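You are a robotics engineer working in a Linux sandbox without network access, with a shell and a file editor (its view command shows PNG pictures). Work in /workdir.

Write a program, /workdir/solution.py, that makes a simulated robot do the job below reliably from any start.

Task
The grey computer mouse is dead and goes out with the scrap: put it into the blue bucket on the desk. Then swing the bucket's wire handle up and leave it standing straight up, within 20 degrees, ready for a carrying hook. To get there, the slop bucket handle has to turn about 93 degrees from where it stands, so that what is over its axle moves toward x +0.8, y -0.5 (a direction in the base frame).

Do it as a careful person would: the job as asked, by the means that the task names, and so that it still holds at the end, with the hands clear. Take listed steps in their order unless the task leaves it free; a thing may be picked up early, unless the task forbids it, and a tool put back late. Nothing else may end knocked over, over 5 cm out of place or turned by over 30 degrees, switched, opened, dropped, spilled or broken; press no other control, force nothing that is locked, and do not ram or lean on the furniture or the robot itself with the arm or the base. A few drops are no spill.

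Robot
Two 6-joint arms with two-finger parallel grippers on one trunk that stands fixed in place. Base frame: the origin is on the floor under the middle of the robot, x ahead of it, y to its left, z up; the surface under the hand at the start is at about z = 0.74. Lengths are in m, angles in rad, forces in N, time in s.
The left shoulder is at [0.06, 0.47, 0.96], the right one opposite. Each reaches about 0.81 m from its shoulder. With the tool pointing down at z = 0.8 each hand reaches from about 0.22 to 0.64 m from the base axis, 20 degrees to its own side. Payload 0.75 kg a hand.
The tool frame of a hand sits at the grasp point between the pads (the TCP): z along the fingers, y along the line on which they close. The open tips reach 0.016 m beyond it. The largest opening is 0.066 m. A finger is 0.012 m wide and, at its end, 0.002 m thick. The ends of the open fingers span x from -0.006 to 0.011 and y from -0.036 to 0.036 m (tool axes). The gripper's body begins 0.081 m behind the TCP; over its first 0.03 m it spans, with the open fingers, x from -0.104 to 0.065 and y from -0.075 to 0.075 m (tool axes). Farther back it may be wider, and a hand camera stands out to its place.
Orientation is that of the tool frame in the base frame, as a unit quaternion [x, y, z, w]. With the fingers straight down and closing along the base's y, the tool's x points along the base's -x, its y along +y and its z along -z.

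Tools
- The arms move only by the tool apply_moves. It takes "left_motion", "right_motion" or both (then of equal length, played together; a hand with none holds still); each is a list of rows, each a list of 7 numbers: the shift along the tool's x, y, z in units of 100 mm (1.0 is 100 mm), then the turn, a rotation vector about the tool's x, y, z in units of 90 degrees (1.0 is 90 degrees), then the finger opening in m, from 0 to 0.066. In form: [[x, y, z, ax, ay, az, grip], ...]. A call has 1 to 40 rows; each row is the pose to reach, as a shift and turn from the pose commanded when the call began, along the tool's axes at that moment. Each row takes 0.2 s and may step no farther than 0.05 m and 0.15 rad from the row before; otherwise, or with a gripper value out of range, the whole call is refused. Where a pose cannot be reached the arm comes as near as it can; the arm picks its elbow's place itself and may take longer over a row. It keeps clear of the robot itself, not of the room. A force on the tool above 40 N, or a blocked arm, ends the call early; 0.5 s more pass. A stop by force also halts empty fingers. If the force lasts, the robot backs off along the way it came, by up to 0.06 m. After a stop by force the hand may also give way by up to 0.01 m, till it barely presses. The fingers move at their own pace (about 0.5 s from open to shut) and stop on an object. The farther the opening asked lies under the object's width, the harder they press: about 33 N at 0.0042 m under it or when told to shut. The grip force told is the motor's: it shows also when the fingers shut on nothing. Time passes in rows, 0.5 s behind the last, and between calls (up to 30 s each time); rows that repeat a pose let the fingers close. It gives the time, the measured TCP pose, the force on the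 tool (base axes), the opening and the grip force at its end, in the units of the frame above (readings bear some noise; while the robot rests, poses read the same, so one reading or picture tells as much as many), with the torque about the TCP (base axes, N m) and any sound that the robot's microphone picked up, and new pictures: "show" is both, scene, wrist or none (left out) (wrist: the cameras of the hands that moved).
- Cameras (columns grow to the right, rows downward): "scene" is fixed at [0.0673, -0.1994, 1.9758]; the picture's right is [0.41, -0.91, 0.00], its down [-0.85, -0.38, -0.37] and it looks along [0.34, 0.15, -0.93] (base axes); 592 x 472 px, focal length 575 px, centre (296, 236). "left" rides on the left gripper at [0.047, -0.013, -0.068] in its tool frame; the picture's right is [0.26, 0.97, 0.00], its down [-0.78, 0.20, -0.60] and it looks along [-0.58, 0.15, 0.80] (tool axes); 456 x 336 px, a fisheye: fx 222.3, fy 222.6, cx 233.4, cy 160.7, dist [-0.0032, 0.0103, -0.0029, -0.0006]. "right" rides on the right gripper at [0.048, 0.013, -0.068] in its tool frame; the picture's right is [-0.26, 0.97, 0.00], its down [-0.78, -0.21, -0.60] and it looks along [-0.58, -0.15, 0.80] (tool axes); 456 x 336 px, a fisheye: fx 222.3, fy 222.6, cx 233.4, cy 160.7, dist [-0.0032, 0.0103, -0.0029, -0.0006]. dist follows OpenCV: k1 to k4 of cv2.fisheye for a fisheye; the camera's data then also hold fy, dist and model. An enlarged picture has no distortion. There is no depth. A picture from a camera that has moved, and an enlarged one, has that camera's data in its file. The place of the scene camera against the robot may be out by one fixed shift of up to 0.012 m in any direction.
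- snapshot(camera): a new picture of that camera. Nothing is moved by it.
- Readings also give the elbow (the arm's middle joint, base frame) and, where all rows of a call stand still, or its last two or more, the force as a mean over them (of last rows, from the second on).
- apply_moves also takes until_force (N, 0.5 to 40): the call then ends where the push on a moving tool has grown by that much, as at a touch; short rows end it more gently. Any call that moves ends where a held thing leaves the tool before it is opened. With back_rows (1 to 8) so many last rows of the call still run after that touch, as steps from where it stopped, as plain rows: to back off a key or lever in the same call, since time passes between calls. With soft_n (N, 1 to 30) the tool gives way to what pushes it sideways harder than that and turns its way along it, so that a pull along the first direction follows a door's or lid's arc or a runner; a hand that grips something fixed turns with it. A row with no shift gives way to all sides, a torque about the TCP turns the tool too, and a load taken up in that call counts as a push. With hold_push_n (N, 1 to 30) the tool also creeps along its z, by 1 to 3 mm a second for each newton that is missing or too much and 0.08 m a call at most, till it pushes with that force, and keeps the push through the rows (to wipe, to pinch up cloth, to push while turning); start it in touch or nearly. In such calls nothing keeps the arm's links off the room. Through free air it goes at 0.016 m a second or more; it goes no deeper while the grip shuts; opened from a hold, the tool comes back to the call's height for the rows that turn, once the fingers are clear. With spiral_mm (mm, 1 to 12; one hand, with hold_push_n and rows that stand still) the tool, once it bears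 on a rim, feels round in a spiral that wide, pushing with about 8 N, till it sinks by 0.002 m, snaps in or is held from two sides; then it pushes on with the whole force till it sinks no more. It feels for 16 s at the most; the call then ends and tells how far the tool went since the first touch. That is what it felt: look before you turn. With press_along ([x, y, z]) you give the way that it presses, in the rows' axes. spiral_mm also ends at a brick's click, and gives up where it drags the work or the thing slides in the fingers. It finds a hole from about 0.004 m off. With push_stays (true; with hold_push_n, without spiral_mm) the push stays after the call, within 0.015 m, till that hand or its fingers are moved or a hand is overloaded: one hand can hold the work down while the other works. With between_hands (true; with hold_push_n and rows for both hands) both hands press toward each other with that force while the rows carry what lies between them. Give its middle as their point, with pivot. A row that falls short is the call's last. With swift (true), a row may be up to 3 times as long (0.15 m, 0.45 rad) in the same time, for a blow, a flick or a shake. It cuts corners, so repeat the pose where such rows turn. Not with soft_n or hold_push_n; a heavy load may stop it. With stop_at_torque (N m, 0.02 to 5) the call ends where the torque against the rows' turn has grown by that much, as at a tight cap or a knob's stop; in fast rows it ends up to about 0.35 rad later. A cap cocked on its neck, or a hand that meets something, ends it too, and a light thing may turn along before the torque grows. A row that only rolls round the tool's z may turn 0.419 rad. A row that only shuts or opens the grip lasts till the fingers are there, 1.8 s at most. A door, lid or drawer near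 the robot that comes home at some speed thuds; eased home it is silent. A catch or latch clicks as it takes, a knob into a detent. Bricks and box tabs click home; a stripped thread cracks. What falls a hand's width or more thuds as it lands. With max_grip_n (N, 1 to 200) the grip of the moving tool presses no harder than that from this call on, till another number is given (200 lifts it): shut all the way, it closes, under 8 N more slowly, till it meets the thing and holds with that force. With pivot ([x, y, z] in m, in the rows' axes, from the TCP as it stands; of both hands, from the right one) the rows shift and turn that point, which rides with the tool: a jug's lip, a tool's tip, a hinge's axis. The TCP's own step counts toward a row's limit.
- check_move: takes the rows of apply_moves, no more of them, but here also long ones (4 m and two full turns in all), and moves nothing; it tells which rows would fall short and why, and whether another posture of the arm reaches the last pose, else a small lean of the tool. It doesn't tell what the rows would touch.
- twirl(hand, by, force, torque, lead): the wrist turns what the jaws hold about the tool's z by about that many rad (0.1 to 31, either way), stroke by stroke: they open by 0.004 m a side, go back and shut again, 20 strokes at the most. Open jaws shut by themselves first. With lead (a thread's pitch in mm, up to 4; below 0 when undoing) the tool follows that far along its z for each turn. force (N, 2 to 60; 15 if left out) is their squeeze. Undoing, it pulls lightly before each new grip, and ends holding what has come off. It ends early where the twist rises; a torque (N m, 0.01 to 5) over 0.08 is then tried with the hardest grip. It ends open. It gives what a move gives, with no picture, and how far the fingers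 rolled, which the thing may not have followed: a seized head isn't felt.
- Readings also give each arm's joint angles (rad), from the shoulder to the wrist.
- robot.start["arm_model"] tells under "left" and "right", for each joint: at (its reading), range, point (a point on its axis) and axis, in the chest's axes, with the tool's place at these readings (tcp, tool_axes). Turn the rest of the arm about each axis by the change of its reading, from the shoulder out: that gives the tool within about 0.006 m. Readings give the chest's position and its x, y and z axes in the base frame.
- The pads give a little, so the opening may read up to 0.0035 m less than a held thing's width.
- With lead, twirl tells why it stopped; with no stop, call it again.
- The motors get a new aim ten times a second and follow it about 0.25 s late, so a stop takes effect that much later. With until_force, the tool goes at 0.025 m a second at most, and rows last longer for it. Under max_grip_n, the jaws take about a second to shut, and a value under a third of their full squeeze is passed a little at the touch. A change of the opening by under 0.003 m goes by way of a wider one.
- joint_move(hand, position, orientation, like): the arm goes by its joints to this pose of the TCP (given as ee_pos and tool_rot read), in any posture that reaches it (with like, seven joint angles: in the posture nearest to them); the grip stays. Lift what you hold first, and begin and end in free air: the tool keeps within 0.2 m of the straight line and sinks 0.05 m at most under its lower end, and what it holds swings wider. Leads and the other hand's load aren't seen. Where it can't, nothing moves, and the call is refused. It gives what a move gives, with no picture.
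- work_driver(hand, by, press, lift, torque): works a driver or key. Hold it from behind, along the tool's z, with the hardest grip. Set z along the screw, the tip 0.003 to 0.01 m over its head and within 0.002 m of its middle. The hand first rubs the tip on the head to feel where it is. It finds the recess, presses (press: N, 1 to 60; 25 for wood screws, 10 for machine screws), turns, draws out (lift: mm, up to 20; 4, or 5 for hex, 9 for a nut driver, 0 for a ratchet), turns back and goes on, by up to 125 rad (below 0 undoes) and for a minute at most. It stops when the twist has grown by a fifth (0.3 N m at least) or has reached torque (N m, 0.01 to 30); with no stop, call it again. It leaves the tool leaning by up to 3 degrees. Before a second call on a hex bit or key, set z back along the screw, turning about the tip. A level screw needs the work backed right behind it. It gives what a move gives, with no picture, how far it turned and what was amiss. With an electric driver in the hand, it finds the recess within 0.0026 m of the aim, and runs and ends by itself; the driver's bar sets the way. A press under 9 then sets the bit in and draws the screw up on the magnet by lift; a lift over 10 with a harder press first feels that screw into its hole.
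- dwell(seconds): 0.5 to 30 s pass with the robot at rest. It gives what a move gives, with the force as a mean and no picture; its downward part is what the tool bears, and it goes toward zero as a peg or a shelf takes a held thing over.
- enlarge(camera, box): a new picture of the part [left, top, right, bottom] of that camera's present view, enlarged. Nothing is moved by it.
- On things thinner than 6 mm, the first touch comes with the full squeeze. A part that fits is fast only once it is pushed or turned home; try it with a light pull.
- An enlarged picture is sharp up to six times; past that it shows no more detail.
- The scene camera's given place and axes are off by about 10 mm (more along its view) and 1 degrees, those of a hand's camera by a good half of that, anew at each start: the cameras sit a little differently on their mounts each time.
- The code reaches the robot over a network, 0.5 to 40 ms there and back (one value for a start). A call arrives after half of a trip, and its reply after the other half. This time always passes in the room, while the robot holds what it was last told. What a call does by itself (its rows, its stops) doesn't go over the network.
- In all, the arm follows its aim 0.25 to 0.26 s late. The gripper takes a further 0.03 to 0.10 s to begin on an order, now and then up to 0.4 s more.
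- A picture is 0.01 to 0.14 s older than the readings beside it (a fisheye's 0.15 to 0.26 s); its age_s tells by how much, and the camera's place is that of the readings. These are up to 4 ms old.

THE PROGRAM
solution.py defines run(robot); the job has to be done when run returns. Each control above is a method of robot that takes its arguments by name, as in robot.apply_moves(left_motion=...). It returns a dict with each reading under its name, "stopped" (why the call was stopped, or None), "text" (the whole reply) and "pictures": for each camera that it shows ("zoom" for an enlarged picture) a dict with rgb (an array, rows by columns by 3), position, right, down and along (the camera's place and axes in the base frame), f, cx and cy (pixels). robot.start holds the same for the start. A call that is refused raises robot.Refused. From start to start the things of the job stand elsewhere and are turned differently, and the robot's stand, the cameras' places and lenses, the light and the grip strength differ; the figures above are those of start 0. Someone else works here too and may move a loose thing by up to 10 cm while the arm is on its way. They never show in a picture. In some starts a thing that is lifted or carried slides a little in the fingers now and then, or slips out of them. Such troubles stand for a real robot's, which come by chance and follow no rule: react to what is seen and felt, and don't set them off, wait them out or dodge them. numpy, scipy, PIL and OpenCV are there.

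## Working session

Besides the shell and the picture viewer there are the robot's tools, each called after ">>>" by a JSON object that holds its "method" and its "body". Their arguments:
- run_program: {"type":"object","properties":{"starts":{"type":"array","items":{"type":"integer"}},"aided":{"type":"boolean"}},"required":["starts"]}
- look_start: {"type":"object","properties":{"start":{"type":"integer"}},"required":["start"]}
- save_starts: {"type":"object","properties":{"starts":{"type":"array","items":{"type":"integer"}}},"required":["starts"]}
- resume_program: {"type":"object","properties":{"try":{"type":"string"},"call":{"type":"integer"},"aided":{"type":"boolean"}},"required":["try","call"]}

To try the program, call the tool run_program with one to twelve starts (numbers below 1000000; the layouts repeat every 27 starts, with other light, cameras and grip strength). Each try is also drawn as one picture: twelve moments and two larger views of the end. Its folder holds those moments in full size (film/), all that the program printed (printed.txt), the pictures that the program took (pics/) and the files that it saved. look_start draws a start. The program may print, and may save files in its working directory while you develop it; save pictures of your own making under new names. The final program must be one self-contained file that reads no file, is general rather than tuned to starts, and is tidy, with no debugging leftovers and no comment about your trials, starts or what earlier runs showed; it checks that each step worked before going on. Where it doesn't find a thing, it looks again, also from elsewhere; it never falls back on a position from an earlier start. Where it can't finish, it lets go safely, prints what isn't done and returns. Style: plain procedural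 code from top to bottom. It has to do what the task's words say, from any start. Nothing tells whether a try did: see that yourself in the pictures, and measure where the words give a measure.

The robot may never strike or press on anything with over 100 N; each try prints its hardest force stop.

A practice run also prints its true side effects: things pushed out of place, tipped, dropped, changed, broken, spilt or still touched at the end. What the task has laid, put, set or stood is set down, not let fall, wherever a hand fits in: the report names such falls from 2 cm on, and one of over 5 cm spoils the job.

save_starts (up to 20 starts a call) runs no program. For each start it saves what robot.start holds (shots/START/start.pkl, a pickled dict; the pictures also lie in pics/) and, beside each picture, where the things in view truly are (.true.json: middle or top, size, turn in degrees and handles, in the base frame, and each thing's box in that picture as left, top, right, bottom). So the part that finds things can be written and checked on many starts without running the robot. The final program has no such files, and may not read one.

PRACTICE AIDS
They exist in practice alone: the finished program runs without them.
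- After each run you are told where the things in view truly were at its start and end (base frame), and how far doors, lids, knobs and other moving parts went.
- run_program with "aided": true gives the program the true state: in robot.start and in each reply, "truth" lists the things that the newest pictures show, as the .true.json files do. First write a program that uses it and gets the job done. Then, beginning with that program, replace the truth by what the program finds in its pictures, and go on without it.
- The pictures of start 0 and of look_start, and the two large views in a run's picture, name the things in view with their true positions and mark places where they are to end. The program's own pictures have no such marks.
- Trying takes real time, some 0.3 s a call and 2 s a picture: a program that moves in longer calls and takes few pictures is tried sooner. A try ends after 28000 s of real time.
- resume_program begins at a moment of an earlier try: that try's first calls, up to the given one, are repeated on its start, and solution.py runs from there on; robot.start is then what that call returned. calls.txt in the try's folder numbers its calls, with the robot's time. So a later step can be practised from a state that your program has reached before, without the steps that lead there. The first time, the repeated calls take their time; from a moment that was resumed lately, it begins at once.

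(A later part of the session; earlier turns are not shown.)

>>> {"method": "run_program", "body": {"starts": [303,304,305,306,307,308,309,310,311,312,313,314], "aided": false}}

```text
start 303: the program ran to its end; ended at 209 s after 130 calls; force stops 0; side effects: none; picture: runs/053_start303/film.png
truly, at the start (base frame, m): grey mouse middle [0.556, -0.352, 0.762], turned -118.0 degrees; slop bucket middle [0.468, 0.095, 0.872], turned 30.0 degrees; slop bucket handle middle [0.535, -0.02, 0.978], turned to 93.0 degrees (shut 93.0, open -93.0); grey headphones middle [0.52, -0.635, 1.121], turned -90.0 degrees; computer backup button middle [0.376, 0.561, 0.788], slid to -0.0 (shut 0.0, open 0.003); blue memory card middle [0.21, 0.46, 0.759], turned -90.0 degrees; memory card rack middle [0.25, 0.46, 0.747], turned -90.0 degrees; computer middle [0.45, 0.56, 0.785], turned -90.0 degrees
truly, at the end (base frame, m): grey mouse middle [0.501, 0.079, 0.763], turned 75.0 degrees; slop bucket middle [0.468, 0.095, 0.872], turned 30.0 degrees; slop bucket handle middle [0.469, 0.093, 1.118], turned to 0.8 degrees (shut 93.0, open -93.0); grey headphones middle [0.52, -0.635, 1.121], turned -90.0 degrees; computer middle [0.45, 0.56, 0.785], turned -90.0 degrees
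truly, parts that move: slop bucket handle turns from 93 (shut) to -93 (open) degrees: 93 at the start, 0.8 to 93 on the way, 0.8 at the end; computer backup button slides from 0 (shut) to 3 (open) mm: -0 at the start, -0 to -0 on the way, -0 at the end; curved monitor power switch turns from 0 (shut) to 24 (open) degrees: 24 at the start, 24 to 24 on the way, 24 at the end; computer music button slides from 0 (shut) to 3 (open) mm: -0 at the start, -0 to -0 on the way, -0 at the end; computer write button slides from 0 (shut) to 3 (open) mm: -0 at the start, -0 to -0 on the way, -0 at the end; computer power button slides from 0 (shut) to 3 (open) mm: -0 at the start, -0 to -0 on the way, -0 at the end
The mouse lies in the bucket and the handle stands upright.

start 304: the program ran to its end; ended at 214 s after 132 calls; force stops 0; side effects: none; picture: runs/053_start304/film.png
truly, at the start (base frame, m): grey mouse middle [0.541, -0.352, 0.762], turned -118.0 degrees; slop bucket middle [0.435, 0.165, 0.872], turned 112.0 degrees; slop bucket handle middle [0.558, 0.215, 0.978], turned to 93.0 degrees (shut 93.0, open -93.0); grey headphones middle [0.52, -0.635, 1.121], turned -90.0 degrees; computer music button middle [0.376, 0.519, 0.788], slid to -0.0 (shut 0.0, open 0.003); computer backup button middle [0.376, 0.561, 0.788], slid to -0.0 (shut 0.0, open 0.003); computer write button middle [0.376, 0.603, 0.788], slid to -0.0 (shut 0.0, open 0.003); blue memory card middle [0.21, 0.46, 0.759], turned -90.0 degrees; memory card rack middle [0.25, 0.46, 0.747], turned -90.0 degrees; computer power button middle [0.376, 0.645, 0.788], slid to -0.0 (shut 0.0, open 0.003); computer middle [0.45, 0.56, 0.785], turned -90.0 degrees
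truly, at the end (base frame, m): grey mouse middle [0.466, 0.166, 0.763], turned 89.0 degrees; slop bucket middle [0.434, 0.163, 0.872], turned 111.0 degrees; slop bucket handle middle [0.439, 0.165, 1.118], turned to 2.4 degrees (shut 93.0, open -93.0); grey headphones middle [0.52, -0.635, 1.121], turned -90.0 degrees; computer backup button middle [0.376, 0.561, 0.788], slid to -0.0 (shut 0.0, open 0.003); computer write button middle [0.376, 0.603, 0.788], slid to -0.0 (shut 0.0, open 0.003); computer music button middle [0.376, 0.519, 0.788], slid to -0.0 (shut 0.0, open 0.003); blue memory card middle [0.21, 0.46, 0.759], turned -90.0 degrees; red memory card middle [0.23, 0.46, 0.759], turned -90.0 degrees; black memory card middle [0.25, 0.46, 0.759], turned -90.0 degrees; computer power button middle [0.376, 0.645, 0.788], slid to -0.0 (shut 0.0, open 0.003); green memory card middle [0.27, 0.46, 0.759], turned -90.0 degrees; white memory card middle [0.29, 0.46, 0.759], turned -90.0 degrees; memory card rack middle [0.25, 0.46, 0.747], turned -90.0 degrees; computer middle [0.45, 0.56, 0.785], turned -90.0 degrees; mouse mat middle [0.474, -0.25, 0.741], turned 180.0 degrees
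truly, parts that move: slop bucket handle turns from 93 (shut) to -93 (open) degrees: 93 at the start, 2.4 to 93 on the way, 2.4 at the end; computer music button slides from 0 (shut) to 3 (open) mm: -0 at the start, -0 to -0 on the way, -0 at the end; computer backup button slides from 0 (shut) to 3 (open) mm: -0 at the start, -0 to -0 on the way, -0 at the end; computer write button slides from 0 (shut) to 3 (open) mm: -0 at the start, -0 to -0 on the way, -0 at the end; computer power button slides from 0 (shut) to 3 (open) mm: -0 at the start, -0 to -0 on the way, -0 at the end; curved monitor power switch turns from 0 (shut) to 24 (open) degrees: 24 at the start, 24 to 24 on the way, 24 at the end; microphone turns from 0 (shut) to 80 (open) degrees: 0 at the start, 0 to 0 on the way, 0 at the end
The mouse lies in the bucket and the handle stands upright.

start 305: the program ran to its end; ended at 217 s after 137 calls; force stops 0; side effects: none; picture: runs/053_start305/film.png
truly, at the start (base frame, m): grey mouse middle [0.553, -0.202, 0.762], turned -118.0 degrees; slop bucket middle [0.483, 0.277, 0.872], turned 81.0 degrees; slop bucket handle middle [0.614, 0.255, 0.978], turned to 93.0 degrees (shut 93.0, open -93.0); grey headphones middle [0.52, -0.485, 1.121], turned -90.0 degrees; computer music button middle [0.376, 0.669, 0.788], slid to -0.0 (shut 0.0, open 0.003); red memory card middle [0.23, 0.61, 0.759], turned -90.0 degrees; inkjet scanner output flap middle [0.573, -0.302, 1.446], turned to -0.0 degrees (shut 0.0, open 62.0); blue memory card middle [0.21, 0.61, 0.759], turned -90.0 degrees; memory card rack middle [0.25, 0.61, 0.747], turned -90.0 degrees; channel one fader middle [0.492, -0.655, 0.802], slid to -0.0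 (shut 0.0, open 0.055); computer backup button middle [0.376, 0.711, 0.788], slid to -0.0 (shut 0.0, open 0.003)
truly, at the end (base frame, m): grey mouse middle [0.483, 0.274, 0.763], turned 95.0 degrees; slop bucket middle [0.465, 0.268, 0.872], turned 88.0 degrees; slop bucket handle middle [0.467, 0.268, 1.118], turned to 1.3 degrees (shut 93.0, open -93.0); grey headphones middle [0.52, -0.485, 1.121], turned -90.0 degrees; blue memory card middle [0.21, 0.61, 0.759], turned -90.0 degrees; red memory card middle [0.23, 0.61, 0.759], turned -90.0 degrees; black memory card middle [0.25, 0.61, 0.759], turned -90.0 degrees; green memory card middle [0.27, 0.61, 0.759], turned -90.0 degrees; white memory card middle [0.29, 0.61, 0.759], turned -90.0 degrees; channel one fader middle [0.492, -0.655, 0.802], slid to -0.0 (shut 0.0, open 0.055); memory card rack middle [0.25, 0.61, 0.747], turned -90.0 degrees; computer music button middle [0.376, 0.669, 0.788], slid to -0.0 (shut 0.0, open 0.003); computer backup button middle [0.376, 0.711, 0.788], slid to -0.0 (shut 0.0, open 0.003); computer write button middle [0.376, 0.753, 0.788], slid to -0.0 (shut 0.0, open 0.003); channel one pan knob middle [0.58, -0.655, 0.822], turned to 120.0 degrees (shut 0.0, open 240.0)
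truly, parts that move: slop bucket handle turns from 93 (shut) to -93 (open) degrees: 93 at the start, 1.3 to 93 on the way, 1.3 at the end; computer music button slides from 0 (shut) to 3 (open) mm: -0 at the start, -0 to -0 on the way, -0 at the end; inkjet scanner output flap turns from 0 (shut) to 62 (open) degrees: -0 at the start, -0 to -0 on the way, -0 at the end; channel one fader slides from 0 (shut) to 55 (open) mm: -0 at the start, -0 to -0 on the way, -0 at the end; computer backup button slides from 0 (shut) to 3 (open) mm: -0 at the start, -0 to -0 on the way, -0 at the end; computer write button slides from 0 (shut) to 3 (open) mm: -0 at the start, -0 to -0 on the way, -0 at the end; channel two fader slides from 0 (shut) to 55 (open) mm: -0 at the start, -0 to -0 on the way, -0 at the end; channel one pan knob turns from 0 (shut) to 240 (open) degrees: 120 at the start, 120 to 120 on the way, 120 at the end
The mouse lies in the bucket and the handle stands upright.

start 306: the program ran to its end; ended at 218 s after 133 calls; force stops 0; side effects: none; picture: runs/053_start306/film.png
truly, at the start (base frame, m): grey mouse middle [0.51, -0.33, 0.762], turned -118.0 degrees; slop bucket middle [0.433, 0.125, 0.872], turned -18.0 degrees; slop bucket handle middle [0.392, -0.001, 0.978], turned to 93.0 degrees (shut 93.0, open -93.0); grey headphones middle [0.52, -0.585, 1.121], turned -90.0 degrees; computer music button middle [0.376, 0.569, 0.788], slid to -0.0 (shut 0.0, open 0.003); computer backup button middle [0.376, 0.611, 0.788], slid to -0.0 (shut 0.0, open 0.003); red memory card middle [0.23, 0.51, 0.759], turned -90.0 degrees; blue memory card middle [0.21, 0.51, 0.759], turned -90.0 degrees; memory card rack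 middle [0.25, 0.51, 0.747], turned -90.0 degrees; computer middle [0.45, 0.61, 0.785], turned -90.0 degrees
truly, at the end (base frame, m): grey mouse middle [0.461, 0.119, 0.763], turned 97.0 degrees; slop bucket middle [0.434, 0.125, 0.872], turned -18.0 degrees; slop bucket handle middle [0.432, 0.121, 1.118], turned to 2.0 degrees (shut 93.0, open -93.0); grey headphones middle [0.52, -0.585, 1.121], turned -90.0 degrees; computer music button middle [0.376, 0.569, 0.788], slid to -0.0 (shut 0.0, open 0.003); memory card rack middle [0.25, 0.51, 0.747], turned -90.0 degrees; computer middle [0.45, 0.61, 0.785], turned -90.0 degrees; mouse mat middle [0.443, -0.228, 0.741], turned -180.0 degrees
truly, parts that move: slop bucket handle turns from 93 (shut) to -93 (open) degrees: 93 at the start, 2 to 93 on the way, 2 at the end; computer music button slides from 0 (shut) to 3 (open) mm: -0 at the start, -0 to -0 on the way, -0 at the end; computer backup button slides from 0 (shut) to 3 (open) mm: -0 at the start, -0 to -0 on the way, -0 at the end; channel one fader slides from 0 (shut) to 55 (open) mm: -0 at the start, -0 to -0 on the way, -0 at the end; channel two pan knob turns from 0 (shut) to 240 (open) degrees: 120 at the start, 120 to 120 on the way, 120 at the end; microphone turns from 0 (shut) to 80 (open) degrees: 0 at the start, 0 to 0 on the way, 0 at the end
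The mouse lies in the bucket and the handle stands upright.

start 307: the program ran to its end; ended at 192 s after 124 calls; force stops 0; side effects: none; picture: runs/053_start307/film.png
truly, at the start (base frame, m): grey mouse middle [0.51, -0.111, 0.762], turned -118.0 degrees; slop bucket middle [0.444, 0.285, 0.872], turned -180.0 degrees; slop bucket handle middle [0.443, 0.418, 0.978], turned to 93.0 degrees (shut 93.0, open -93.0); grey headphones middle [0.52, -0.585, 1.121], turned -90.0 degrees; inkjet scanner output flap middle [0.573, -0.402, 1.446], turned to -0.0 degrees (shut 0.0, open 62.0)
truly, at the end (base frame, m): grey mouse middle [0.477, 0.278, 0.763], turned 87.0 degrees; slop bucket middle [0.444, 0.284, 0.872], turned -180.0 degrees; slop bucket handle middle [0.444, 0.289, 1.118], turned to 2.0 degrees (shut 93.0, open -93.0); grey headphones middle [0.52, -0.585, 1.121], turned -90.0 degrees; red memory card middle [0.23, 0.51, 0.759], turned -90.0 degrees; black memory card middle [0.25, 0.51, 0.759], turned -90.0 degrees; computer music button middle [0.376, 0.569, 0.788], slid to -0.0 (shut 0.0, open 0.003); green memory card middle [0.27, 0.51, 0.759], turned -90.0 degrees; white memory card middle [0.29, 0.51, 0.759], turned -90.0 degrees; memory card rack middle [0.25, 0.51, 0.747], turned -90.0 degrees; computer power button middle [0.376, 0.695, 0.788], slid to -0.0 (shut 0.0, open 0.003); computer middle [0.45, 0.61, 0.785], turned -90.0 degrees
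truly, parts that move: slop bucket handle turns from 93 (shut) to -93 (open) degrees: 93 at the start, 2 to 93 on the way, 2 at the end; inkjet scanner output flap turns from 0 (shut) to 62 (open) degrees: -0 at the start, -0 to -0 on the way, -0 at the end; computer power button slides from 0 (shut) to 3 (open) mm: -0 at the start, -0 to -0 on the way, -0 at the end; computer music button slides from 0 (shut) to 3 (open) mm: -0 at the start, -0 to -0 on the way, -0 at the end; microphone turns from 0 (shut) to 80 (open) degrees: 0 at the start, 0 to 0 on the way, 0 at the end
The mouse lies in the bucket and the handle stands upright.

start 308: the program ran to its end; ended at 235 s after 142 calls; force stops 0; side effects: none; picture: runs/053_start308/film.png
truly, at the start (base frame, m): grey mouse middle [0.547, -0.402, 0.762], turned -118.0 degrees; slop bucket middle [0.463, 0.089, 0.872], turned -67.0 degrees; slop bucket handle middle [0.341, 0.038, 0.978], turned to 93.0 degrees (shut 93.0, open -93.0); grey headphones middle [0.52, -0.685, 1.121], turned -90.0 degrees; computer music button middle [0.376, 0.469, 0.788], slid to -0.0 (shut 0.0, open 0.003); computer backup button middle [0.376, 0.511, 0.788], slid to -0.0 (shut 0.0, open 0.003); computer write button middle [0.376, 0.553, 0.788], slid to -0.0 (shut 0.0, open 0.003); computer power button middle [0.376, 0.595, 0.788], slid to -0.0 (shut 0.0, open 0.003); white memory card middle [0.29, 0.41, 0.759], turned -90.0 degrees; green memory card middle [0.27, 0.41, 0.759], turned -90.0 degrees; red memory card middle [0.23, 0.41, 0.759], turned -90.0 degrees; blue memory card middle [0.21, 0.41, 0.759], turned -90.0 degrees; computer middle [0.45, 0.51, 0.785], turned -90.0 degrees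; memory card rack middle [0.25, 0.41, 0.747], turned -90.0 degrees
truly, at the end (base frame, m): grey mouse middle [0.494, 0.075, 0.763], turned 84.0 degrees; slop bucket middle [0.464, 0.089, 0.872], turned -67.0 degrees; slop bucket handle middle [0.459, 0.087, 1.118], turned to 2.0 degrees (shut 93.0, open -93.0); grey headphones middle [0.52, -0.685, 1.121], turned -90.0 degrees; computer write button middle [0.376, 0.553, 0.788], slid to -0.0 (shut 0.0, open 0.003); computer power button middle [0.376, 0.595, 0.788], slid to -0.0 (shut 0.0, open 0.003); blue memory card middle [0.21, 0.41, 0.759], turned -90.0 degrees; green memory card middle [0.27, 0.41, 0.759], turned -90.0 degrees; microphone middle [0.396, -0.72, 1.338], turned to 0.0 degrees (shut 0.0, open 80.0); white memory card middle [0.29, 0.41, 0.759], turned -90.0 degrees; mouse mat middle [0.48, -0.3, 0.741], turned -180.0 degrees; memory card rack middle [0.25, 0.41, 0.747], turned -90.0 degrees; computer middle [0.45, 0.51, 0.785], turned -90.0 degrees
truly, parts that move: slop bucket handle turns from 93 (shut) to -93 (open) degrees: 93 at the start, 2 to 93 on the way, 2 at the end; computer music button slides from 0 (shut) to 3 (open) mm: -0 at the start, -0 to -0 on the way, -0 at the end; computer backup button slides from 0 (shut) to 3 (open) mm: -0 at the start, -0 to -0 on the way, -0 at the end; computer write button slides from 0 (shut) to 3 (open) mm: -0 at the start, -0 to -0 on the way, -0 at the end; computer power button slides from 0 (shut) to 3 (open) mm: -0 at the start, -0 to -0 on the way, -0 at the end; curved monitor power switch turns from 0 (shut) to 24 (open) degrees: 24 at the start, 24 to 24 on the way, 24 at the end; microphone turns from 0 (shut) to 80 (open) degrees: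 0 at the start, 0 to 0 on the way, 0 at the end
The mouse lies in the bucket and the handle stands upright.

start 309: the program ran to its end; ended at 235 s after 158 calls; force stops 0; side effects: none; picture: runs/053_start309/film.png
truly, at the start (base frame, m): grey mouse middle [0.46, 0.032, 0.762], turned -118.0 degrees; slop bucket middle [0.413, 0.466, 0.872], turned -174.0 degrees; slop bucket handle middle [0.398, 0.598, 0.978], turned to 93.0 degrees (shut 93.0, open -93.0); grey headphones middle [0.47, -0.435, 1.121], turned -90.0 degrees; channel one fader middle [0.442, -0.605, 0.802], slid to -0.0 (shut 0.0, open 0.055); channel two fader middle [0.442, -0.635, 0.802], slid to -0.0 (shut 0.0, open 0.055); channel one pan knob middle [0.53, -0.605, 0.822], turned to 120.0 degrees (shut 0.0, open 240.0); channel two pan knob middle [0.53, -0.635, 0.822], turned to 120.0 degrees (shut 0.0, open 240.0); channel one send knob middle [0.572, -0.605, 0.83], turned to -0.0 degrees (shut 0.0, open 240.0); channel three pan knob middle [0.53, -0.665, 0.822], turned to 120.0 degrees (shut 0.0, open 240.0); channel two send knob middle [0.572, -0.635, 0.83], turned to -0.0 degrees (shut 0.0, open 240.0); channel four pan knob middle [0.53, -0.695, 0.822], turned to 120.0 degrees (shut 0.0, open 240.0); channel three send knob middle [0.572, -0.665, 0.83], turned to -0.0 degrees (shut 0.0, open 240.0); channel one bass knob middle [0.614, -0.605, 0.838], turned to 120.0 degrees (shut 0.0, open 240.0); channel two bass knob middle [0.614, -0.635, 0.838], turned to 120.0 degrees (shut 0.0, open 240.0); channel four send knob middle [0.572, -0.695, 0.83], turned to -0.0 degrees (shut 0.0, open 240.0)
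truly, at the end (base frame, m): grey mouse middle [0.425, 0.471, 0.763], turned -61.0 degrees; slop bucket middle [0.413, 0.466, 0.872], turned -173.0 degrees; slop bucket handle middle [0.413, 0.463, 1.118], turned to -1.2 degrees (shut 93.0, open -93.0); grey headphones middle [0.47, -0.435, 1.121], turned -90.0 degrees; channel one fader middle [0.442, -0.605, 0.802], slid to -0.0 (shut 0.0, open 0.055); channel two fader middle [0.442, -0.635, 0.802], slid to -0.0 (shut 0.0, open 0.055); channel three fader middle [0.458, -0.665, 0.805], slid to 0.017 (shut 0.0, open 0.055); channel one pan knob middle [0.53, -0.605, 0.822], turned to 120.0 degrees (shut 0.0, open 240.0); green memory card middle [0.22, 0.66, 0.759], turned -90.0 degrees; white memory card middle [0.24, 0.66, 0.759], turned -90.0 degrees; black memory card middle [0.2, 0.66, 0.759], turned -90.0 degrees; computer music button middle [0.326, 0.719, 0.788], slid to -0.0 (shut 0.0, open 0.003); channel two pan knob middle [0.53, -0.635, 0.822], turned to 120.0 degrees (shut 0.0, open 240.0); memory card rack middle [0.2, 0.66, 0.747], turned -90.0 degrees; channel four fader middle [0.478, -0.695, 0.809], slid to 0.0374 (shut 0.0, open 0.055); channel five fader middle [0.455, -0.725, 0.805], slid to 0.0137 (shut 0.0, open 0.055)
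truly, parts that move: slop bucket handle turns from 93 (shut) to -93 (open) degrees: 93 at the start, -1.2 to 93 on the way, -1.2 at the end; channel one fader slides from 0 (shut) to 55 (open) mm: -0 at the start, -0 to -0 on the way, -0 at the end; channel two fader slides from 0 (shut) to 55 (open) mm: -0 at the start, -0 to -0 on the way, -0 at the end; channel one pan knob turns from 0 (shut) to 240 (open) degrees: 120 at the start, 120 to 120 on the way, 120 at the end; channel two pan knob turns from 0 (shut) to 240 (open) degrees: 120 at the start, 120 to 120 on the way, 120 at the end; channel one send knob turns from 0 (shut) to 240 (open) degrees: -0 at the start, -0 to -0 on the way, -0 at the end; channel three pan knob turns from 0 (shut) to 240 (open) degrees: 120 at the start, 120 to 120 on the way, 120 at the end; channel two send knob turns from 0 (shut) to 240 (open) degrees: -0 at the start, -0 to -0 on the way, -0 at the end
The mouse has slipped from the fingers.
The mouse lies in the bucket and the handle stands upright.

start 310: the program ran to its end; ended at 218 s after 132 calls; force stops 0; side effects: none; picture: runs/053_start310/film.png
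truly, at the start (base frame, m): grey mouse middle [0.537, -0.402, 0.762], turned -118.0 degrees; slop bucket middle [0.461, 0.122, 0.872], turned 139.0 degrees; slop bucket handle middle [0.548, 0.222, 0.978], turned to 93.0 degrees (shut 93.0, open -93.0); grey headphones middle [0.52, -0.685, 1.121], turned -90.0 degrees; computer music button middle [0.376, 0.469, 0.788], slid to -0.0 (shut 0.0, open 0.003); computer backup button middle [0.376, 0.511, 0.788], slid to -0.0 (shut 0.0, open 0.003); computer write button middle [0.376, 0.553, 0.788], slid to -0.0 (shut 0.0, open 0.003); computer power button middle [0.376, 0.595, 0.788], slid to -0.0 (shut 0.0, open 0.003); blue memory card middle [0.21, 0.41, 0.759], turned -90.0 degrees; computer middle [0.45, 0.51, 0.785], turned -90.0 degrees; memory card rack middle [0.25, 0.41, 0.747], turned -90.0 degrees
truly, at the end (base frame, m): grey mouse middle [0.486, 0.123, 0.763], turned 97.0 degrees; slop bucket middle [0.46, 0.121, 0.872], turned 139.0 degrees; slop bucket handle middle [0.463, 0.124, 1.118], turned to 1.4 degrees (shut 93.0, open -93.0); grey headphones middle [0.52, -0.685, 1.121], turned -90.0 degrees; blue memory card middle [0.21, 0.41, 0.759], turned -90.0 degrees; red memory card middle [0.23, 0.41, 0.759], turned -90.0 degrees; black memory card middle [0.25, 0.41, 0.759], turned -90.0 degrees; mouse mat middle [0.47, -0.3, 0.741], turned 180.0 degrees; microphone middle [0.396, -0.72, 1.338], turned to 0.0 degrees (shut 0.0, open 80.0); memory card rack middle [0.25, 0.41, 0.747], turned -90.0 degrees; computer middle [0.45, 0.51, 0.785], turned -90.0 degrees
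truly, parts that move: slop bucket handle turns from 93 (shut) to -93 (open) degrees: 93 at the start, 1.4 to 93 on the way, 1.4 at the end; computer music button slides from 0 (shut) to 3 (open) mm: -0 at the start, -0 to -0 on the way, -0 at the end; computer backup button slides from 0 (shut) to 3 (open) mm: -0 at the start, -0 to -0 on the way, -0 at the end; computer write button slides from 0 (shut) to 3 (open) mm: -0 at the start, -0 to -0 on the way, -0 at the end; computer power button slides from 0 (shut) to 3 (open) mm: -0 at the start, -0 to -0 on the way, -0 at the end; curved monitor power switch turns from 0 (shut) to 24 (open) degrees: 24 at the start, 24 to 24 on the way, 24 at the end; microphone turns from 0 (shut) to 80 (open) degrees: 0 at the start, 0 to 0 on the way, 0 at the end
The mouse lies in the bucket and the handle stands upright.

start 311: the program ran to its end; ended at 386 s after 247 calls; force stops 0; side effects: none; picture: runs/053_start311/film.png
truly, at the start (base frame, m): grey mouse middle [0.486, -0.202, 0.762], turned -118.0 degrees; slop bucket middle [0.441, 0.266, 0.872], turned 39.0 degrees; slop bucket handle middle [0.524, 0.163, 0.978], turned to 93.0 degrees (shut 93.0, open -93.0); grey headphones middle [0.52, -0.485, 1.121], turned -90.0 degrees; green memory card middle [0.27, 0.61, 0.759], turned -90.0 degrees; computer music button middle [0.376, 0.669, 0.788], slid to -0.0 (shut 0.0, open 0.003); blue memory card middle [0.21, 0.61, 0.759], turned -90.0 degrees; memory card rack middle [0.25, 0.61, 0.747], turned -90.0 degrees; channel one fader middle [0.492, -0.655, 0.802], slid to -0.0 (shut 0.0, open 0.055); computer backup button middle [0.376, 0.711, 0.788], slid to -0.0 (shut 0.0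, open 0.003)
truly, at the end (base frame, m): grey mouse middle [0.465, 0.278, 0.763], turned 98.0 degrees; slop bucket middle [0.442, 0.271, 0.872], turned 40.0 degrees; slop bucket handle middle [0.445, 0.267, 1.118], turned to 2.2 degrees (shut 93.0, open -93.0); grey headphones middle [0.52, -0.485, 1.121], turned -90.0 degrees; blue memory card middle [0.21, 0.61, 0.759], turned -90.0 degrees; red memory card middle [0.23, 0.61, 0.759], turned -90.0 degrees; black memory card middle [0.25, 0.61, 0.759], turned -90.0 degrees; green memory card middle [0.27, 0.61, 0.759], turned -90.0 degrees; white memory card middle [0.29, 0.61, 0.759], turned -90.0 degrees; memory card rack middle [0.25, 0.61, 0.747], turned -90.0 degrees; computer music button middle [0.376, 0.669, 0.788], slid to -0.0 (shut 0.0, open 0.003); channel one fader middle [0.492, -0.655, 0.802], slid to -0.0 (shut 0.0, open 0.055); computer backup button middle [0.376, 0.711, 0.788], slid to -0.0 (shut 0.0, open 0.003); computer write button middle [0.376, 0.753, 0.788], slid to -0.0 (shut 0.0, open 0.003)
truly, parts that move: slop bucket handle turns from 93 (shut) to -93 (open) degrees: 93 at the start, 2.2 to 93 on the way, 2.2 at the end; computer music button slides from 0 (shut) to 3 (open) mm: -0 at the start, -0 to -0 on the way, -0 at the end; channel one fader slides from 0 (shut) to 55 (open) mm: -0 at the start, -0 to -0 on the way, -0 at the end; computer backup button slides from 0 (shut) to 3 (open) mm: -0 at the start, -0 to -0 on the way, -0 at the end; channel one pan knob turns from 0 (shut) to 240 (open) degrees: 120 at the start, 120 to 120 on the way, 120 at the end; curved monitor power switch turns from 0 (shut) to 24 (open) degrees: 24 at the start, 24 to 24 on the way, 24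 at the end; channel two fader slides from 0 (shut) to 55 (open) mm: -0 at the start, -0 to -0 on the way, -0 at the end; channel three fader slides from 0 (shut) to 55 (open) mm: 17 at the start, 17 to 17 on the way, 17 at the end
The mouse has slipped from the fingers.
The mouse has slipped from the fingers.
The mouse has slipped from the fingers.
The mouse has slipped from the fingers.
The mouse lies in the bucket and the handle stands upright.

start 312: the program ran to its end; ended at 221 s after 139 calls; force stops 0; side effects: none; picture: runs/053_start312/film.png
truly, at the start (base frame, m): grey mouse middle [0.481, -0.302, 0.762], turned -118.0 degrees; slop bucket middle [0.443, 0.152, 0.872], turned -96.0 degrees; slop bucket handle middle [0.311, 0.166, 0.978], turned to 93.0 degrees (shut 93.0, open -93.0); grey headphones middle [0.52, -0.585, 1.121], turned -90.0 degrees; computer music button middle [0.376, 0.569, 0.788], slid to -0.0 (shut 0.0, open 0.003); computer backup button middle [0.376, 0.611, 0.788], slid to -0.0 (shut 0.0, open 0.003); blue memory card middle [0.21, 0.51, 0.759], turned -90.0 degrees; memory card rack middle [0.25, 0.51, 0.747], turned -90.0 degrees; computer write button middle [0.376, 0.653, 0.788], slid to -0.0 (shut 0.0, open 0.003); computer middle [0.45, 0.61, 0.785], turned -90.0 degrees
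truly, at the end (base frame, m): grey mouse middle [0.468, 0.168, 0.763], turned 118.0 degrees; slop bucket middle [0.444, 0.152, 0.872], turned -96.0 degrees; slop bucket handle middle [0.446, 0.152, 1.118], turned to -0.6 degrees (shut 93.0, open -93.0); grey headphones middle [0.52, -0.585, 1.121], turned -90.0 degrees; computer music button middle [0.376, 0.569, 0.788], slid to -0.0 (shut 0.0, open 0.003); computer backup button middle [0.376, 0.611, 0.788], slid to -0.0 (shut 0.0, open 0.003); memory card rack middle [0.25, 0.51, 0.747], turned -90.0 degrees; computer write button middle [0.376, 0.653, 0.788], slid to -0.0 (shut 0.0, open 0.003); computer power button middle [0.376, 0.695, 0.788], slid to -0.0 (shut 0.0, open 0.003); computer middle [0.45, 0.61, 0.785], turned -90.0 degrees; mouse mat middle [0.414, -0.2, 0.741], turned 180.0 degrees
truly, parts that move: slop bucket handle turns from 93 (shut) to -93 (open) degrees: 93 at the start, -0.6 to 93 on the way, -0.6 at the end; computer music button slides from 0 (shut) to 3 (open) mm: -0 at the start, -0 to -0 on the way, -0 at the end; computer backup button slides from 0 (shut) to 3 (open) mm: -0 at the start, -0 to -0 on the way, -0 at the end; computer write button slides from 0 (shut) to 3 (open) mm: -0 at the start, -0 to -0 on the way, -0 at the end; computer power button slides from 0 (shut) to 3 (open) mm: -0 at the start, -0 to -0 on the way, -0 at the end; curved monitor power switch turns from 0 (shut) to 24 (open) degrees: 24 at the start, 24 to 24 on the way, 24 at the end; microphone turns from 0 (shut) to 80 (open) degrees: 0 at the start, 0 to 0 on the way, 0 at the end
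The mouse lies in the bucket and the handle stands upright.

start 313: the program ran to its end; ended at 211 s after 132 calls; force stops 0; side effects: none; picture: runs/053_start313/film.png
truly, at the start (base frame, m): grey mouse middle [0.51, -0.335, 0.762], turned -118.0 degrees; slop bucket middle [0.474, 0.119, 0.872], turned 45.0 degrees; slop bucket handle middle [0.567, 0.025, 0.978], turned to 93.0 degrees (shut 93.0, open -93.0); grey headphones middle [0.52, -0.635, 1.121], turned -90.0 degrees; computer music button middle [0.376, 0.519, 0.788], slid to -0.0 (shut 0.0, open 0.003); computer backup button middle [0.376, 0.561, 0.788], slid to -0.0 (shut 0.0, open 0.003); white memory card middle [0.29, 0.46, 0.759], turned -90.0 degrees; green memory card middle [0.27, 0.46, 0.759], turned -90.0 degrees; computer write button middle [0.376, 0.603, 0.788], slid to -0.0 (shut 0.0, open 0.003); black memory card middle [0.25, 0.46, 0.759], turned -90.0 degrees; red memory card middle [0.23, 0.46, 0.759], turned -90.0 degrees; blue memory card middle [0.21, 0.46, 0.759], turned -90.0 degrees; memory card rack middle [0.25, 0.46, 0.747], turned -90.0 degrees; computer power button middle [0.376, 0.645, 0.788], slid to -0.0 (shut 0.0, open 0.003); computer middle [0.45, 0.56, 0.785], turned -90.0 degrees
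truly, at the end (base frame, m): grey mouse middle [0.505, 0.12, 0.763], turned 91.0 degrees; slop bucket middle [0.474, 0.12, 0.872], turned 45.0 degrees; slop bucket handle middle [0.473, 0.121, 1.118], turned to -0.8 degrees (shut 93.0, open -93.0); grey headphones middle [0.52, -0.635, 1.121], turned -90.0 degrees; blue memory card middle [0.21, 0.46, 0.759], turned -90.0 degrees; red memory card middle [0.23, 0.46, 0.759], turned -90.0 degrees; black memory card middle [0.25, 0.46, 0.759], turned -90.0 degrees; green memory card middle [0.27, 0.46, 0.759], turned -90.0 degrees; white memory card middle [0.29, 0.46, 0.759], turned -90.0 degrees; memory card rack middle [0.25, 0.46, 0.747], turned -90.0 degrees; computer middle [0.45, 0.56, 0.785], turned -90.0 degrees; mouse mat middle [0.443, -0.233, 0.741], turned 180.0 degrees
truly, parts that move: slop bucket handle turns from 93 (shut) to -93 (open) degrees: 93 at the start, -0.8 to 93 on the way, -0.8 at the end; computer music button slides from 0 (shut) to 3 (open) mm: -0 at the start, -0 to -0 on the way, -0 at the end; computer backup button slides from 0 (shut) to 3 (open) mm: -0 at the start, -0 to -0 on the way, -0 at the end; computer write button slides from 0 (shut) to 3 (open) mm: -0 at the start, -0 to -0 on the way, -0 at the end; computer power button slides from 0 (shut) to 3 (open) mm: -0 at the start, -0 to -0 on the way, -0 at the end; curved monitor power switch turns from 0 (shut) to 24 (open) degrees: 24 at the start, 24 to 24 on the way, 24 at the end
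The mouse lies in the bucket and the handle stands upright.

start 314: the program ran to its end; ended at 326 s after 197 calls; force stops 0; side effects: none; picture: runs/053_start314/film.png
truly, at the start (base frame, m): grey mouse middle [0.541, -0.402, 0.762], turned -118.0 degrees; slop bucket middle [0.474, 0.104, 0.872], turned -64.0 degrees; slop bucket handle middle [0.354, 0.047, 0.978], turned to 93.0 degrees (shut 93.0, open -93.0); grey headphones middle [0.52, -0.685, 1.121], turned -90.0 degrees; computer music button middle [0.376, 0.469, 0.788], slid to -0.0 (shut 0.0, open 0.003); computer backup button middle [0.376, 0.511, 0.788], slid to -0.0 (shut 0.0, open 0.003); computer write button middle [0.376, 0.553, 0.788], slid to -0.0 (shut 0.0, open 0.003); computer power button middle [0.376, 0.595, 0.788], slid to -0.0 (shut 0.0, open 0.003); red memory card middle [0.23, 0.41, 0.759], turned -90.0 degrees; blue memory card middle [0.21, 0.41, 0.759], turned -90.0 degrees; computer middle [0.45, 0.51, 0.785], turned -90.0 degrees; memory card rack middle [0.25, 0.41, 0.747], turned -90.0 degrees
truly, at the end (base frame, m): grey mouse middle [0.487, 0.126, 0.763], turned 156.0 degrees; slop bucket middle [0.475, 0.104, 0.872], turned -64.0 degrees; slop bucket handle middle [0.472, 0.102, 1.118], turned to 1.3 degrees (shut 93.0, open -93.0); grey headphones middle [0.52, -0.685, 1.121], turned -90.0 degrees; computer backup button middle [0.376, 0.511, 0.788], slid to -0.0 (shut 0.0, open 0.003); computer music button middle [0.376, 0.469, 0.788], slid to -0.0 (shut 0.0, open 0.003); microphone middle [0.396, -0.72, 1.338], turned to 0.0 degrees (shut 0.0, open 80.0); green memory card middle [0.27, 0.41, 0.759], turned -90.0 degrees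; white memory card middle [0.29, 0.41, 0.759], turned -90.0 degrees; mouse mat middle [0.474, -0.3, 0.741], turned 180.0 degrees; memory card rack middle [0.25, 0.41, 0.747], turned -90.0 degrees; computer middle [0.45, 0.51, 0.785], turned -90.0 degrees
truly, parts that move: slop bucket handle turns from 93 (shut) to -93 (open) degrees: 93 at the start, 1.3 to 93 on the way, 1.3 at the end; computer music button slides from 0 (shut) to 3 (open) mm: -0 at the start, -0 to -0 on the way, -0 at the end; computer backup button slides from 0 (shut) to 3 (open) mm: -0 at the start, -0 to -0 on the way, -0 at the end; computer write button slides from 0 (shut) to 3 (open) mm: -0 at the start, -0 to -0 on the way, -0 at the end; computer power button slides from 0 (shut) to 3 (open) mm: -0 at the start, -0 to -0 on the way, -0 at the end; channel one fader slides from 0 (shut) to 55 (open) mm: -0 at the start, -0 to -0 on the way, -0 at the end; curved monitor power switch turns from 0 (shut) to 24 (open) degrees: 24 at the start, 24 to 24 on the way, 24 at the end; microphone turns from 0 (shut) to 80 (open) degrees: 0 at the start, 0 to 0 on the way, 0 at the end
The mouse has slipped from the fingers.
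The mouse has slipped from the fingers.
The mouse lies in the bucket and the handle stands upright.
```

```bash
cd /workdir && cat dev/parts/50_job.py
```

```text
# ---------------------------------------------------------------- the mouse

def lying(world):
    """The mouse's pose, set level."""
    origin, axes = frame(world, "mouse")
    level = turn(2, bearing(axes[:, 0]))
    return origin + (axes - level) @ PINCH, level


def pass_mouse(world, holder, pose, doubt):
    """Note that the mouse, at this pose, now moves with that hand, or with none."""
    world["holder"] = holder
    origin, axes = chain(inverse(frame(world, holder)), pose) if holder else pose
    assume(world, "mouse", [*(origin + axes @ PINCH), *Rotation.from_matrix(axes).as_euler("ZXY")], doubt)


def release(world, hand, seat):
    """Open the fingers over a surface of this height."""
    origin, axes = lying(world)
    fingers(world, hand, OPEN)
    pass_mouse(world, None, (origin * [1, 1, 0] + seat * UP, axes), SHIFTED["mouse"])
    world["mouse seen"] = False


def holding(world, hand):
    """Tells whether the mouse is still between the fingers; if not, they open."""
    if world[hand]["width"] < 0.025:
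        print("The mouse has slipped from the fingers.")
        release(world, hand, MOUSE_SEAT)
    return world["holder"] == hand


def pinch_room(world, hand, tilt, side):
    return np.nan_to_num(pinch_worth(world, hand, lying(world), np.array([tilt]), np.array([side]))[0], nan=-1.0)


def approach(world, hand, pose):
    """Bring a hand to a pose near the mouse. Tells whether it got there with the bucket where it was.

    The mouse as seen from above and the bucket as seen from the hand tell a shifted mouse from an arm that is off its readings."""
    world["mouse seen"] = False
    park(world, other_hand(hand))
    if not travel(world, hand, posture(hand, *pose)) or bucket_moved(world):
        return False
    picture = look(world, "scene", frame(world, "mouse")[0], 0.12)
    spot(world, picture, "mouse", [world["state"]], 0.05, loosened(world["cover"], "mouse", SHIFTED["mouse"]))
    spot(world, look(world, hand), "bucket", [world["state"]], 0.04, world["cover"], credit=0.15)
    return True


def pick(world, hand, tilt, side):
    """Come to the mouse in stages, looking at each, and lift it by its buttons. Tells whether it is held."""
    def target(by):
        return backed(chain(lying(world), hold(tilt, side)), by)

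    least = min(pinch_room(world, hand, tilt, side), 0.02) - 0.008
    if not approach(world, hand, target(STAND_OFF)):
        return False
    for here, there in ((STAND_OFF, 0.035), (0.035, 0.0), (0.0, 0.0)):
        seen = see_mouse(world, look(world, hand))
        off = np.linalg.norm(target(here)[0] - frame(world, hand)[0])
        if not seen or pinch_room(world, hand, tilt, side) < least or off > 0.012 + here / 2:
            back_off(world, hand, STAND_OFF - here)
            return False
        if (here or off > 0.003) and not glide(world, hand, [target(here), target(there)], 0.012, exact=not there):
            back_off(world, hand, 0.06)
            return False
    world["picked at"] = frame(world, hand)
    fingers(world, hand, 0.0)
    pass_mouse(world, hand, frame(world, "mouse"), [0.003, 0.004, 0.003, 0.08, 0.08, 0.08])
    position, axes = target(0.01)
    return holding(world, hand) and glide(world, hand, [(position + 0.02 * UP, axes)], 0.012) and holding(world, hand)


def set_down(world, hand, position, axes):
    """Lay the held mouse on the desk, with the tool at this pose, and see where it lies."""
    if not (travel(world, hand, posture(hand, position + 0.035 * UP, axes)) and holding(world, hand)):
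        return
    glide(world, hand, [(position - PRESS * UP, axes)], 0.01)
    release(world, hand, MOUSE_SEAT)
    back_off(world, hand, STAND_OFF)
    see_mouse(world, look(world, hand))


def put_back(world):
    """Lay a mouse that is still held where it was taken from."""
    hand = world["holder"]
    for _ in range(3):
        if world["holder"] and holding(world, hand):
            set_down(world, hand, *world["picked at"])
    if world["holder"]:
        raise Unfinished("there is no free way to lay the mouse down")


def shove(world, hand, v):
    """Push the mouse out of a tight spot with the fingertips."""
    above = shove_path(lying(world), v)[1][0]
    if not approach(world, hand, above):
        return
    see_mouse(world, look(world, hand))
    moved, poses = shove_path(lying(world), v)
    if np.linalg.norm(poses[0][0] - above[0]) < 0.035:
        fingers(world, hand, 0.03)
        if not glide(world, hand, poses, 0.012):
            back_off(world, hand, 0.06)
        fingers(world, hand, OPEN)
        pass_mouse(world, None, moved, SHIFTED["mouse"])
        see_mouse(world, look(world, hand))


def hoist(world, hand):
    """Raise the held mouse, well inside the desk's edge, as far as there is room. Tells whether that went without trouble."""
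    gap, path = plan_hoist(world, hand)
    return gap < ROOMY or (follow(world, hand, path[1:]) and not bucket_moved(world))


def over_bucket(world, hand):
    """Carry the held mouse over the rim. Gives the postures that lead from there to the floor, or None."""
    for _ in range(6):
        picture = look(world, hand)
        if not holding(world, hand):
            return None
        see_load(world, picture)
        high = frame(world, hand)[0][2] > BUCKET_TOP
        if high and not see_bucket(world, picture):
            find_bucket(world)
        entries = (plan_entry(world, hand, bottom) for bottom in (-PRESS, 0.01, 0.025))
        path = next((path for gap, path in entries if gap > -0.015), None)
        if path is None:
            return None
        close = np.linalg.norm(tool_pose(hand, path[0])[0] - frame(world, hand)[0]) < 0.08
        if (high or hoist(world, hand)) and travel(world, hand, path[0]) and close:
            return path
    return None


def climb(world, hand, path, step):
    """Take a hand back up to the beginning of the path by which it went down."""
    above = np.sum(tool_pose(hand, path[1:])[0][:, 2] > frame(world, hand)[0][2] + 0.005)
    drive(world, hand, path[above::-1], step)


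def lay_in_bucket(world, hand):
    """Lay the held mouse on the bucket's floor and see that it lies there."""
    path = over_bucket(world, hand)
    if path is None:
        return
    if drive(world, hand, path[:-2], 0.025):
        drive(world, hand, path[-2:], 0.01)
    if holding(world, hand) and frame(world, hand)[0][2] < tool_pose(hand, path[-1])[0][2] + 0.03:
        release(world, hand, BUCKET_FLOOR)
        climb(world, hand, path[-6:], 0.015)
        see_mouse(world, look(world, hand))
    climb(world, hand, path, 0.025)


def in_bucket(world):
    return np.hypot(*within(world, "bucket", frame(world, "mouse")[0])[:2]) < FOOT_RADIUS - 0.015


def move_mouse(world):
    """Take the mouse one step on: out of a tight spot, into the reach of the arm at the bucket, or into the bucket."""
    hand, tilt, side, place = plan_pick(world)
    room = pinch_room(world, hand, tilt, side)
    push = plan_shove(world) if room < ROOMY else None
    if push:
        return shove(world, *push)
    if room < -0.015:
        raise Unfinished("the mouse lies where no hand can take it")
    if pick(world, hand, tilt, side):
        if place:
            set_down(world, hand, *chain(place, hold(tilt, side)))
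        else:
            lay_in_bucket(world, hand)
    put_back(world)


def scrap_mouse(world):
    for _ in range(24):
        if not world["mouse seen"]:
            survey(world)
            find_mouse(world)
        if in_bucket(world):
            return
        move_mouse(world)
    raise Unfinished("the mouse would not go into the bucket")


# ---------------------------------------------------------------- the handle

def lift_of(world):
    """How far the handle is raised from the side on which it lay."""
    lift = world["state"][SLOT["handle"]][0]
    return np.pi - lift if world["handle side"] else lift


def watch_handle(world, hand, degrees=()):
    """Measure bucket and handle with a hand's camera, else from above; the handle lies, or stands at about one of these lifts."""
    lifts = np.r_[LYING[0], np.radians(degrees)]
    for camera, around in ((hand, None), ("scene", frame(world, "handle")[0])):
        picture = look(world, camera, around, 0.2)
        world["cover"] = loosened(loosened(world["cover"], "bucket", [0.003, 0.003, 0.02]), "handle", [0.2 * (len(degrees) > 1)])
        see_bucket(world, picture, close=camera == hand)
        if see_handle(world, picture, np.pi - lifts if world["handle side"] else lifts):
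            return True
    return False


def scoop(world, hand, stance, deeper):
    """Slip a fingertip under the lying handle and lift it past the rim. Tells whether the handle came along."""
    def pose(rise, by=0.0):
        return backed(scoop_pose(world, stance, rise, deeper), by)

    if not travel(world, hand, posture(hand, *pose(0.0, STAND_OFF))) or bucket_moved(world) or not watch_handle(world, hand):
        return False
    if np.linalg.norm(pose(0.0, STAND_OFF)[0] - frame(world, hand)[0]) > 0.045:
        return False
    lifted = (glide(world, hand, [pose(0.0, 0.04), pose(0.0)], 0.012, exact=True) and watch_handle(world, hand, [2])
              and glide(world, hand, [pose(0.0)], exact=True) and glide(world, hand, [pose(0.8), pose(1.0)], 0.008)
              and watch_handle(world, hand, range(2, 35, 5)) and lift_of(world) > np.radians(8))
    if not lifted:
        back_off(world, hand, 0.06)
    return lifted


def sweep(world, hand, low, high):
    """Push the handle most of the way up, in stages. Tells whether it came along and the bucket stayed."""
    stood = frame(world, "bucket")[0]
    poses = [sweep_pose(world, low, high, share) for share in np.linspace(0, 0.8, 8)]
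    for stage, degrees in ((poses[:4], range(30, 80, 5)), (poses[4:], range(60, 100, 5))):
        if not (glide(world, hand, stage, 0.012) and watch_handle(world, hand, degrees)):
            return False
        if lift_of(world) < np.radians(15) or np.linalg.norm(frame(world, "bucket")[0] - stood) > 0.03:
            return False
    return True


def true_up(world, hand, stance):
    """Nudge the handle with either finger till it stands upright."""
    for _ in range(6):
        short = np.pi / 2 - lift_of(world)
        if not np.radians(2.5) < abs(short) < np.radians(45):
            return
        now, then = (pushing_pose(world, lift_of(world) + share * short, stance, float(short < 0)) for share in (0.0, 0.85))
        miss = frame(world, hand)[0] - now[0]
        touching = np.linalg.norm(miss) < 0.02
        if not (glide(world, hand, [(then[0] + touching * miss, then[1])], 0.006) and watch_handle(world, hand, range(60, 121, 5))):
            return


def swing_handle(world, deeper):
    """Take the handle loosely between the open fingers, swing it up and let go of it."""
    world["handle side"] = np.pi * (world["state"][SLOT["handle"]][0] > np.pi / 2)
    worth, hand, low, high = plan_lift(world)
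    if worth < -0.1:
        raise Unfinished("the handle lies where no hand can reach it")
    if not scoop(world, hand, low, deeper):
        return
    if sweep(world, hand, low, high):
        true_up(world, hand, high)
    if lift_of(world) > np.radians(75):
        glide(world, hand, [pushing_pose(world, lift_of(world), high, 0.5)], 0.01)
    back_off(world, hand, 0.06)


def raise_handle(world):
    survey(world)
    for deeper in (0.0, 0.002, 0.004, 0.002, 0.006):
        swing_handle(world, deeper)
        survey(world, np.r_[LYING, STANDING])
        if abs(lift_of(world) - np.pi / 2) < np.radians(14):
            return
        print("The handle is not up yet.")
    raise Unfinished("the handle would not stay up")


# ---------------------------------------------------------------- the job

def new_world(robot):
    world = {"robot": robot, "state": np.zeros(ENDS[-1]), "cover": np.diag(np.concatenate(list(DOUBT.values())) ** 2),
             "holder": None, "mouse seen": False, "overturned": False, "scene camera": camera_pose(robot.start["pictures"]["scene"]),
             **{hand: {"grip": OPEN, "lag": 0.085, "calibrated": False} for hand in HANDS}}
    note(world, robot.start)
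    for hand in HANDS:
        rest(world, hand)
        world[hand + " camera"] = chain(inverse(frame(world, hand)), camera_pose(robot.start["pictures"][hand]))
    world["state"][SLOT["handle"]] = LYING[0]
    return world


def give_up(world):
    """Lay down what is held and take the arms away, as far as that can be done."""
    try:
        put_back(world)
        for hand in HANDS:
            park(world, hand)
    except (Unfinished, world["robot"].Refused) as trouble:
        print(f"The arms are not parked ({trouble}).")


def run(robot):
    world = new_world(robot)
    to_do = ["put the mouse into the bucket", "stand the handle up"]
    try:
        find_desk(world)
        scrap_mouse(world)
        to_do.pop(0)
        raise_handle(world)
    except (Unfinished, robot.Refused) as trouble:
        give_up(world)
        print(f"Not done: {' and '.join(to_do)} ({trouble}).")
        return
    print("The mouse lies in the bucket and the handle stands upright.")
```

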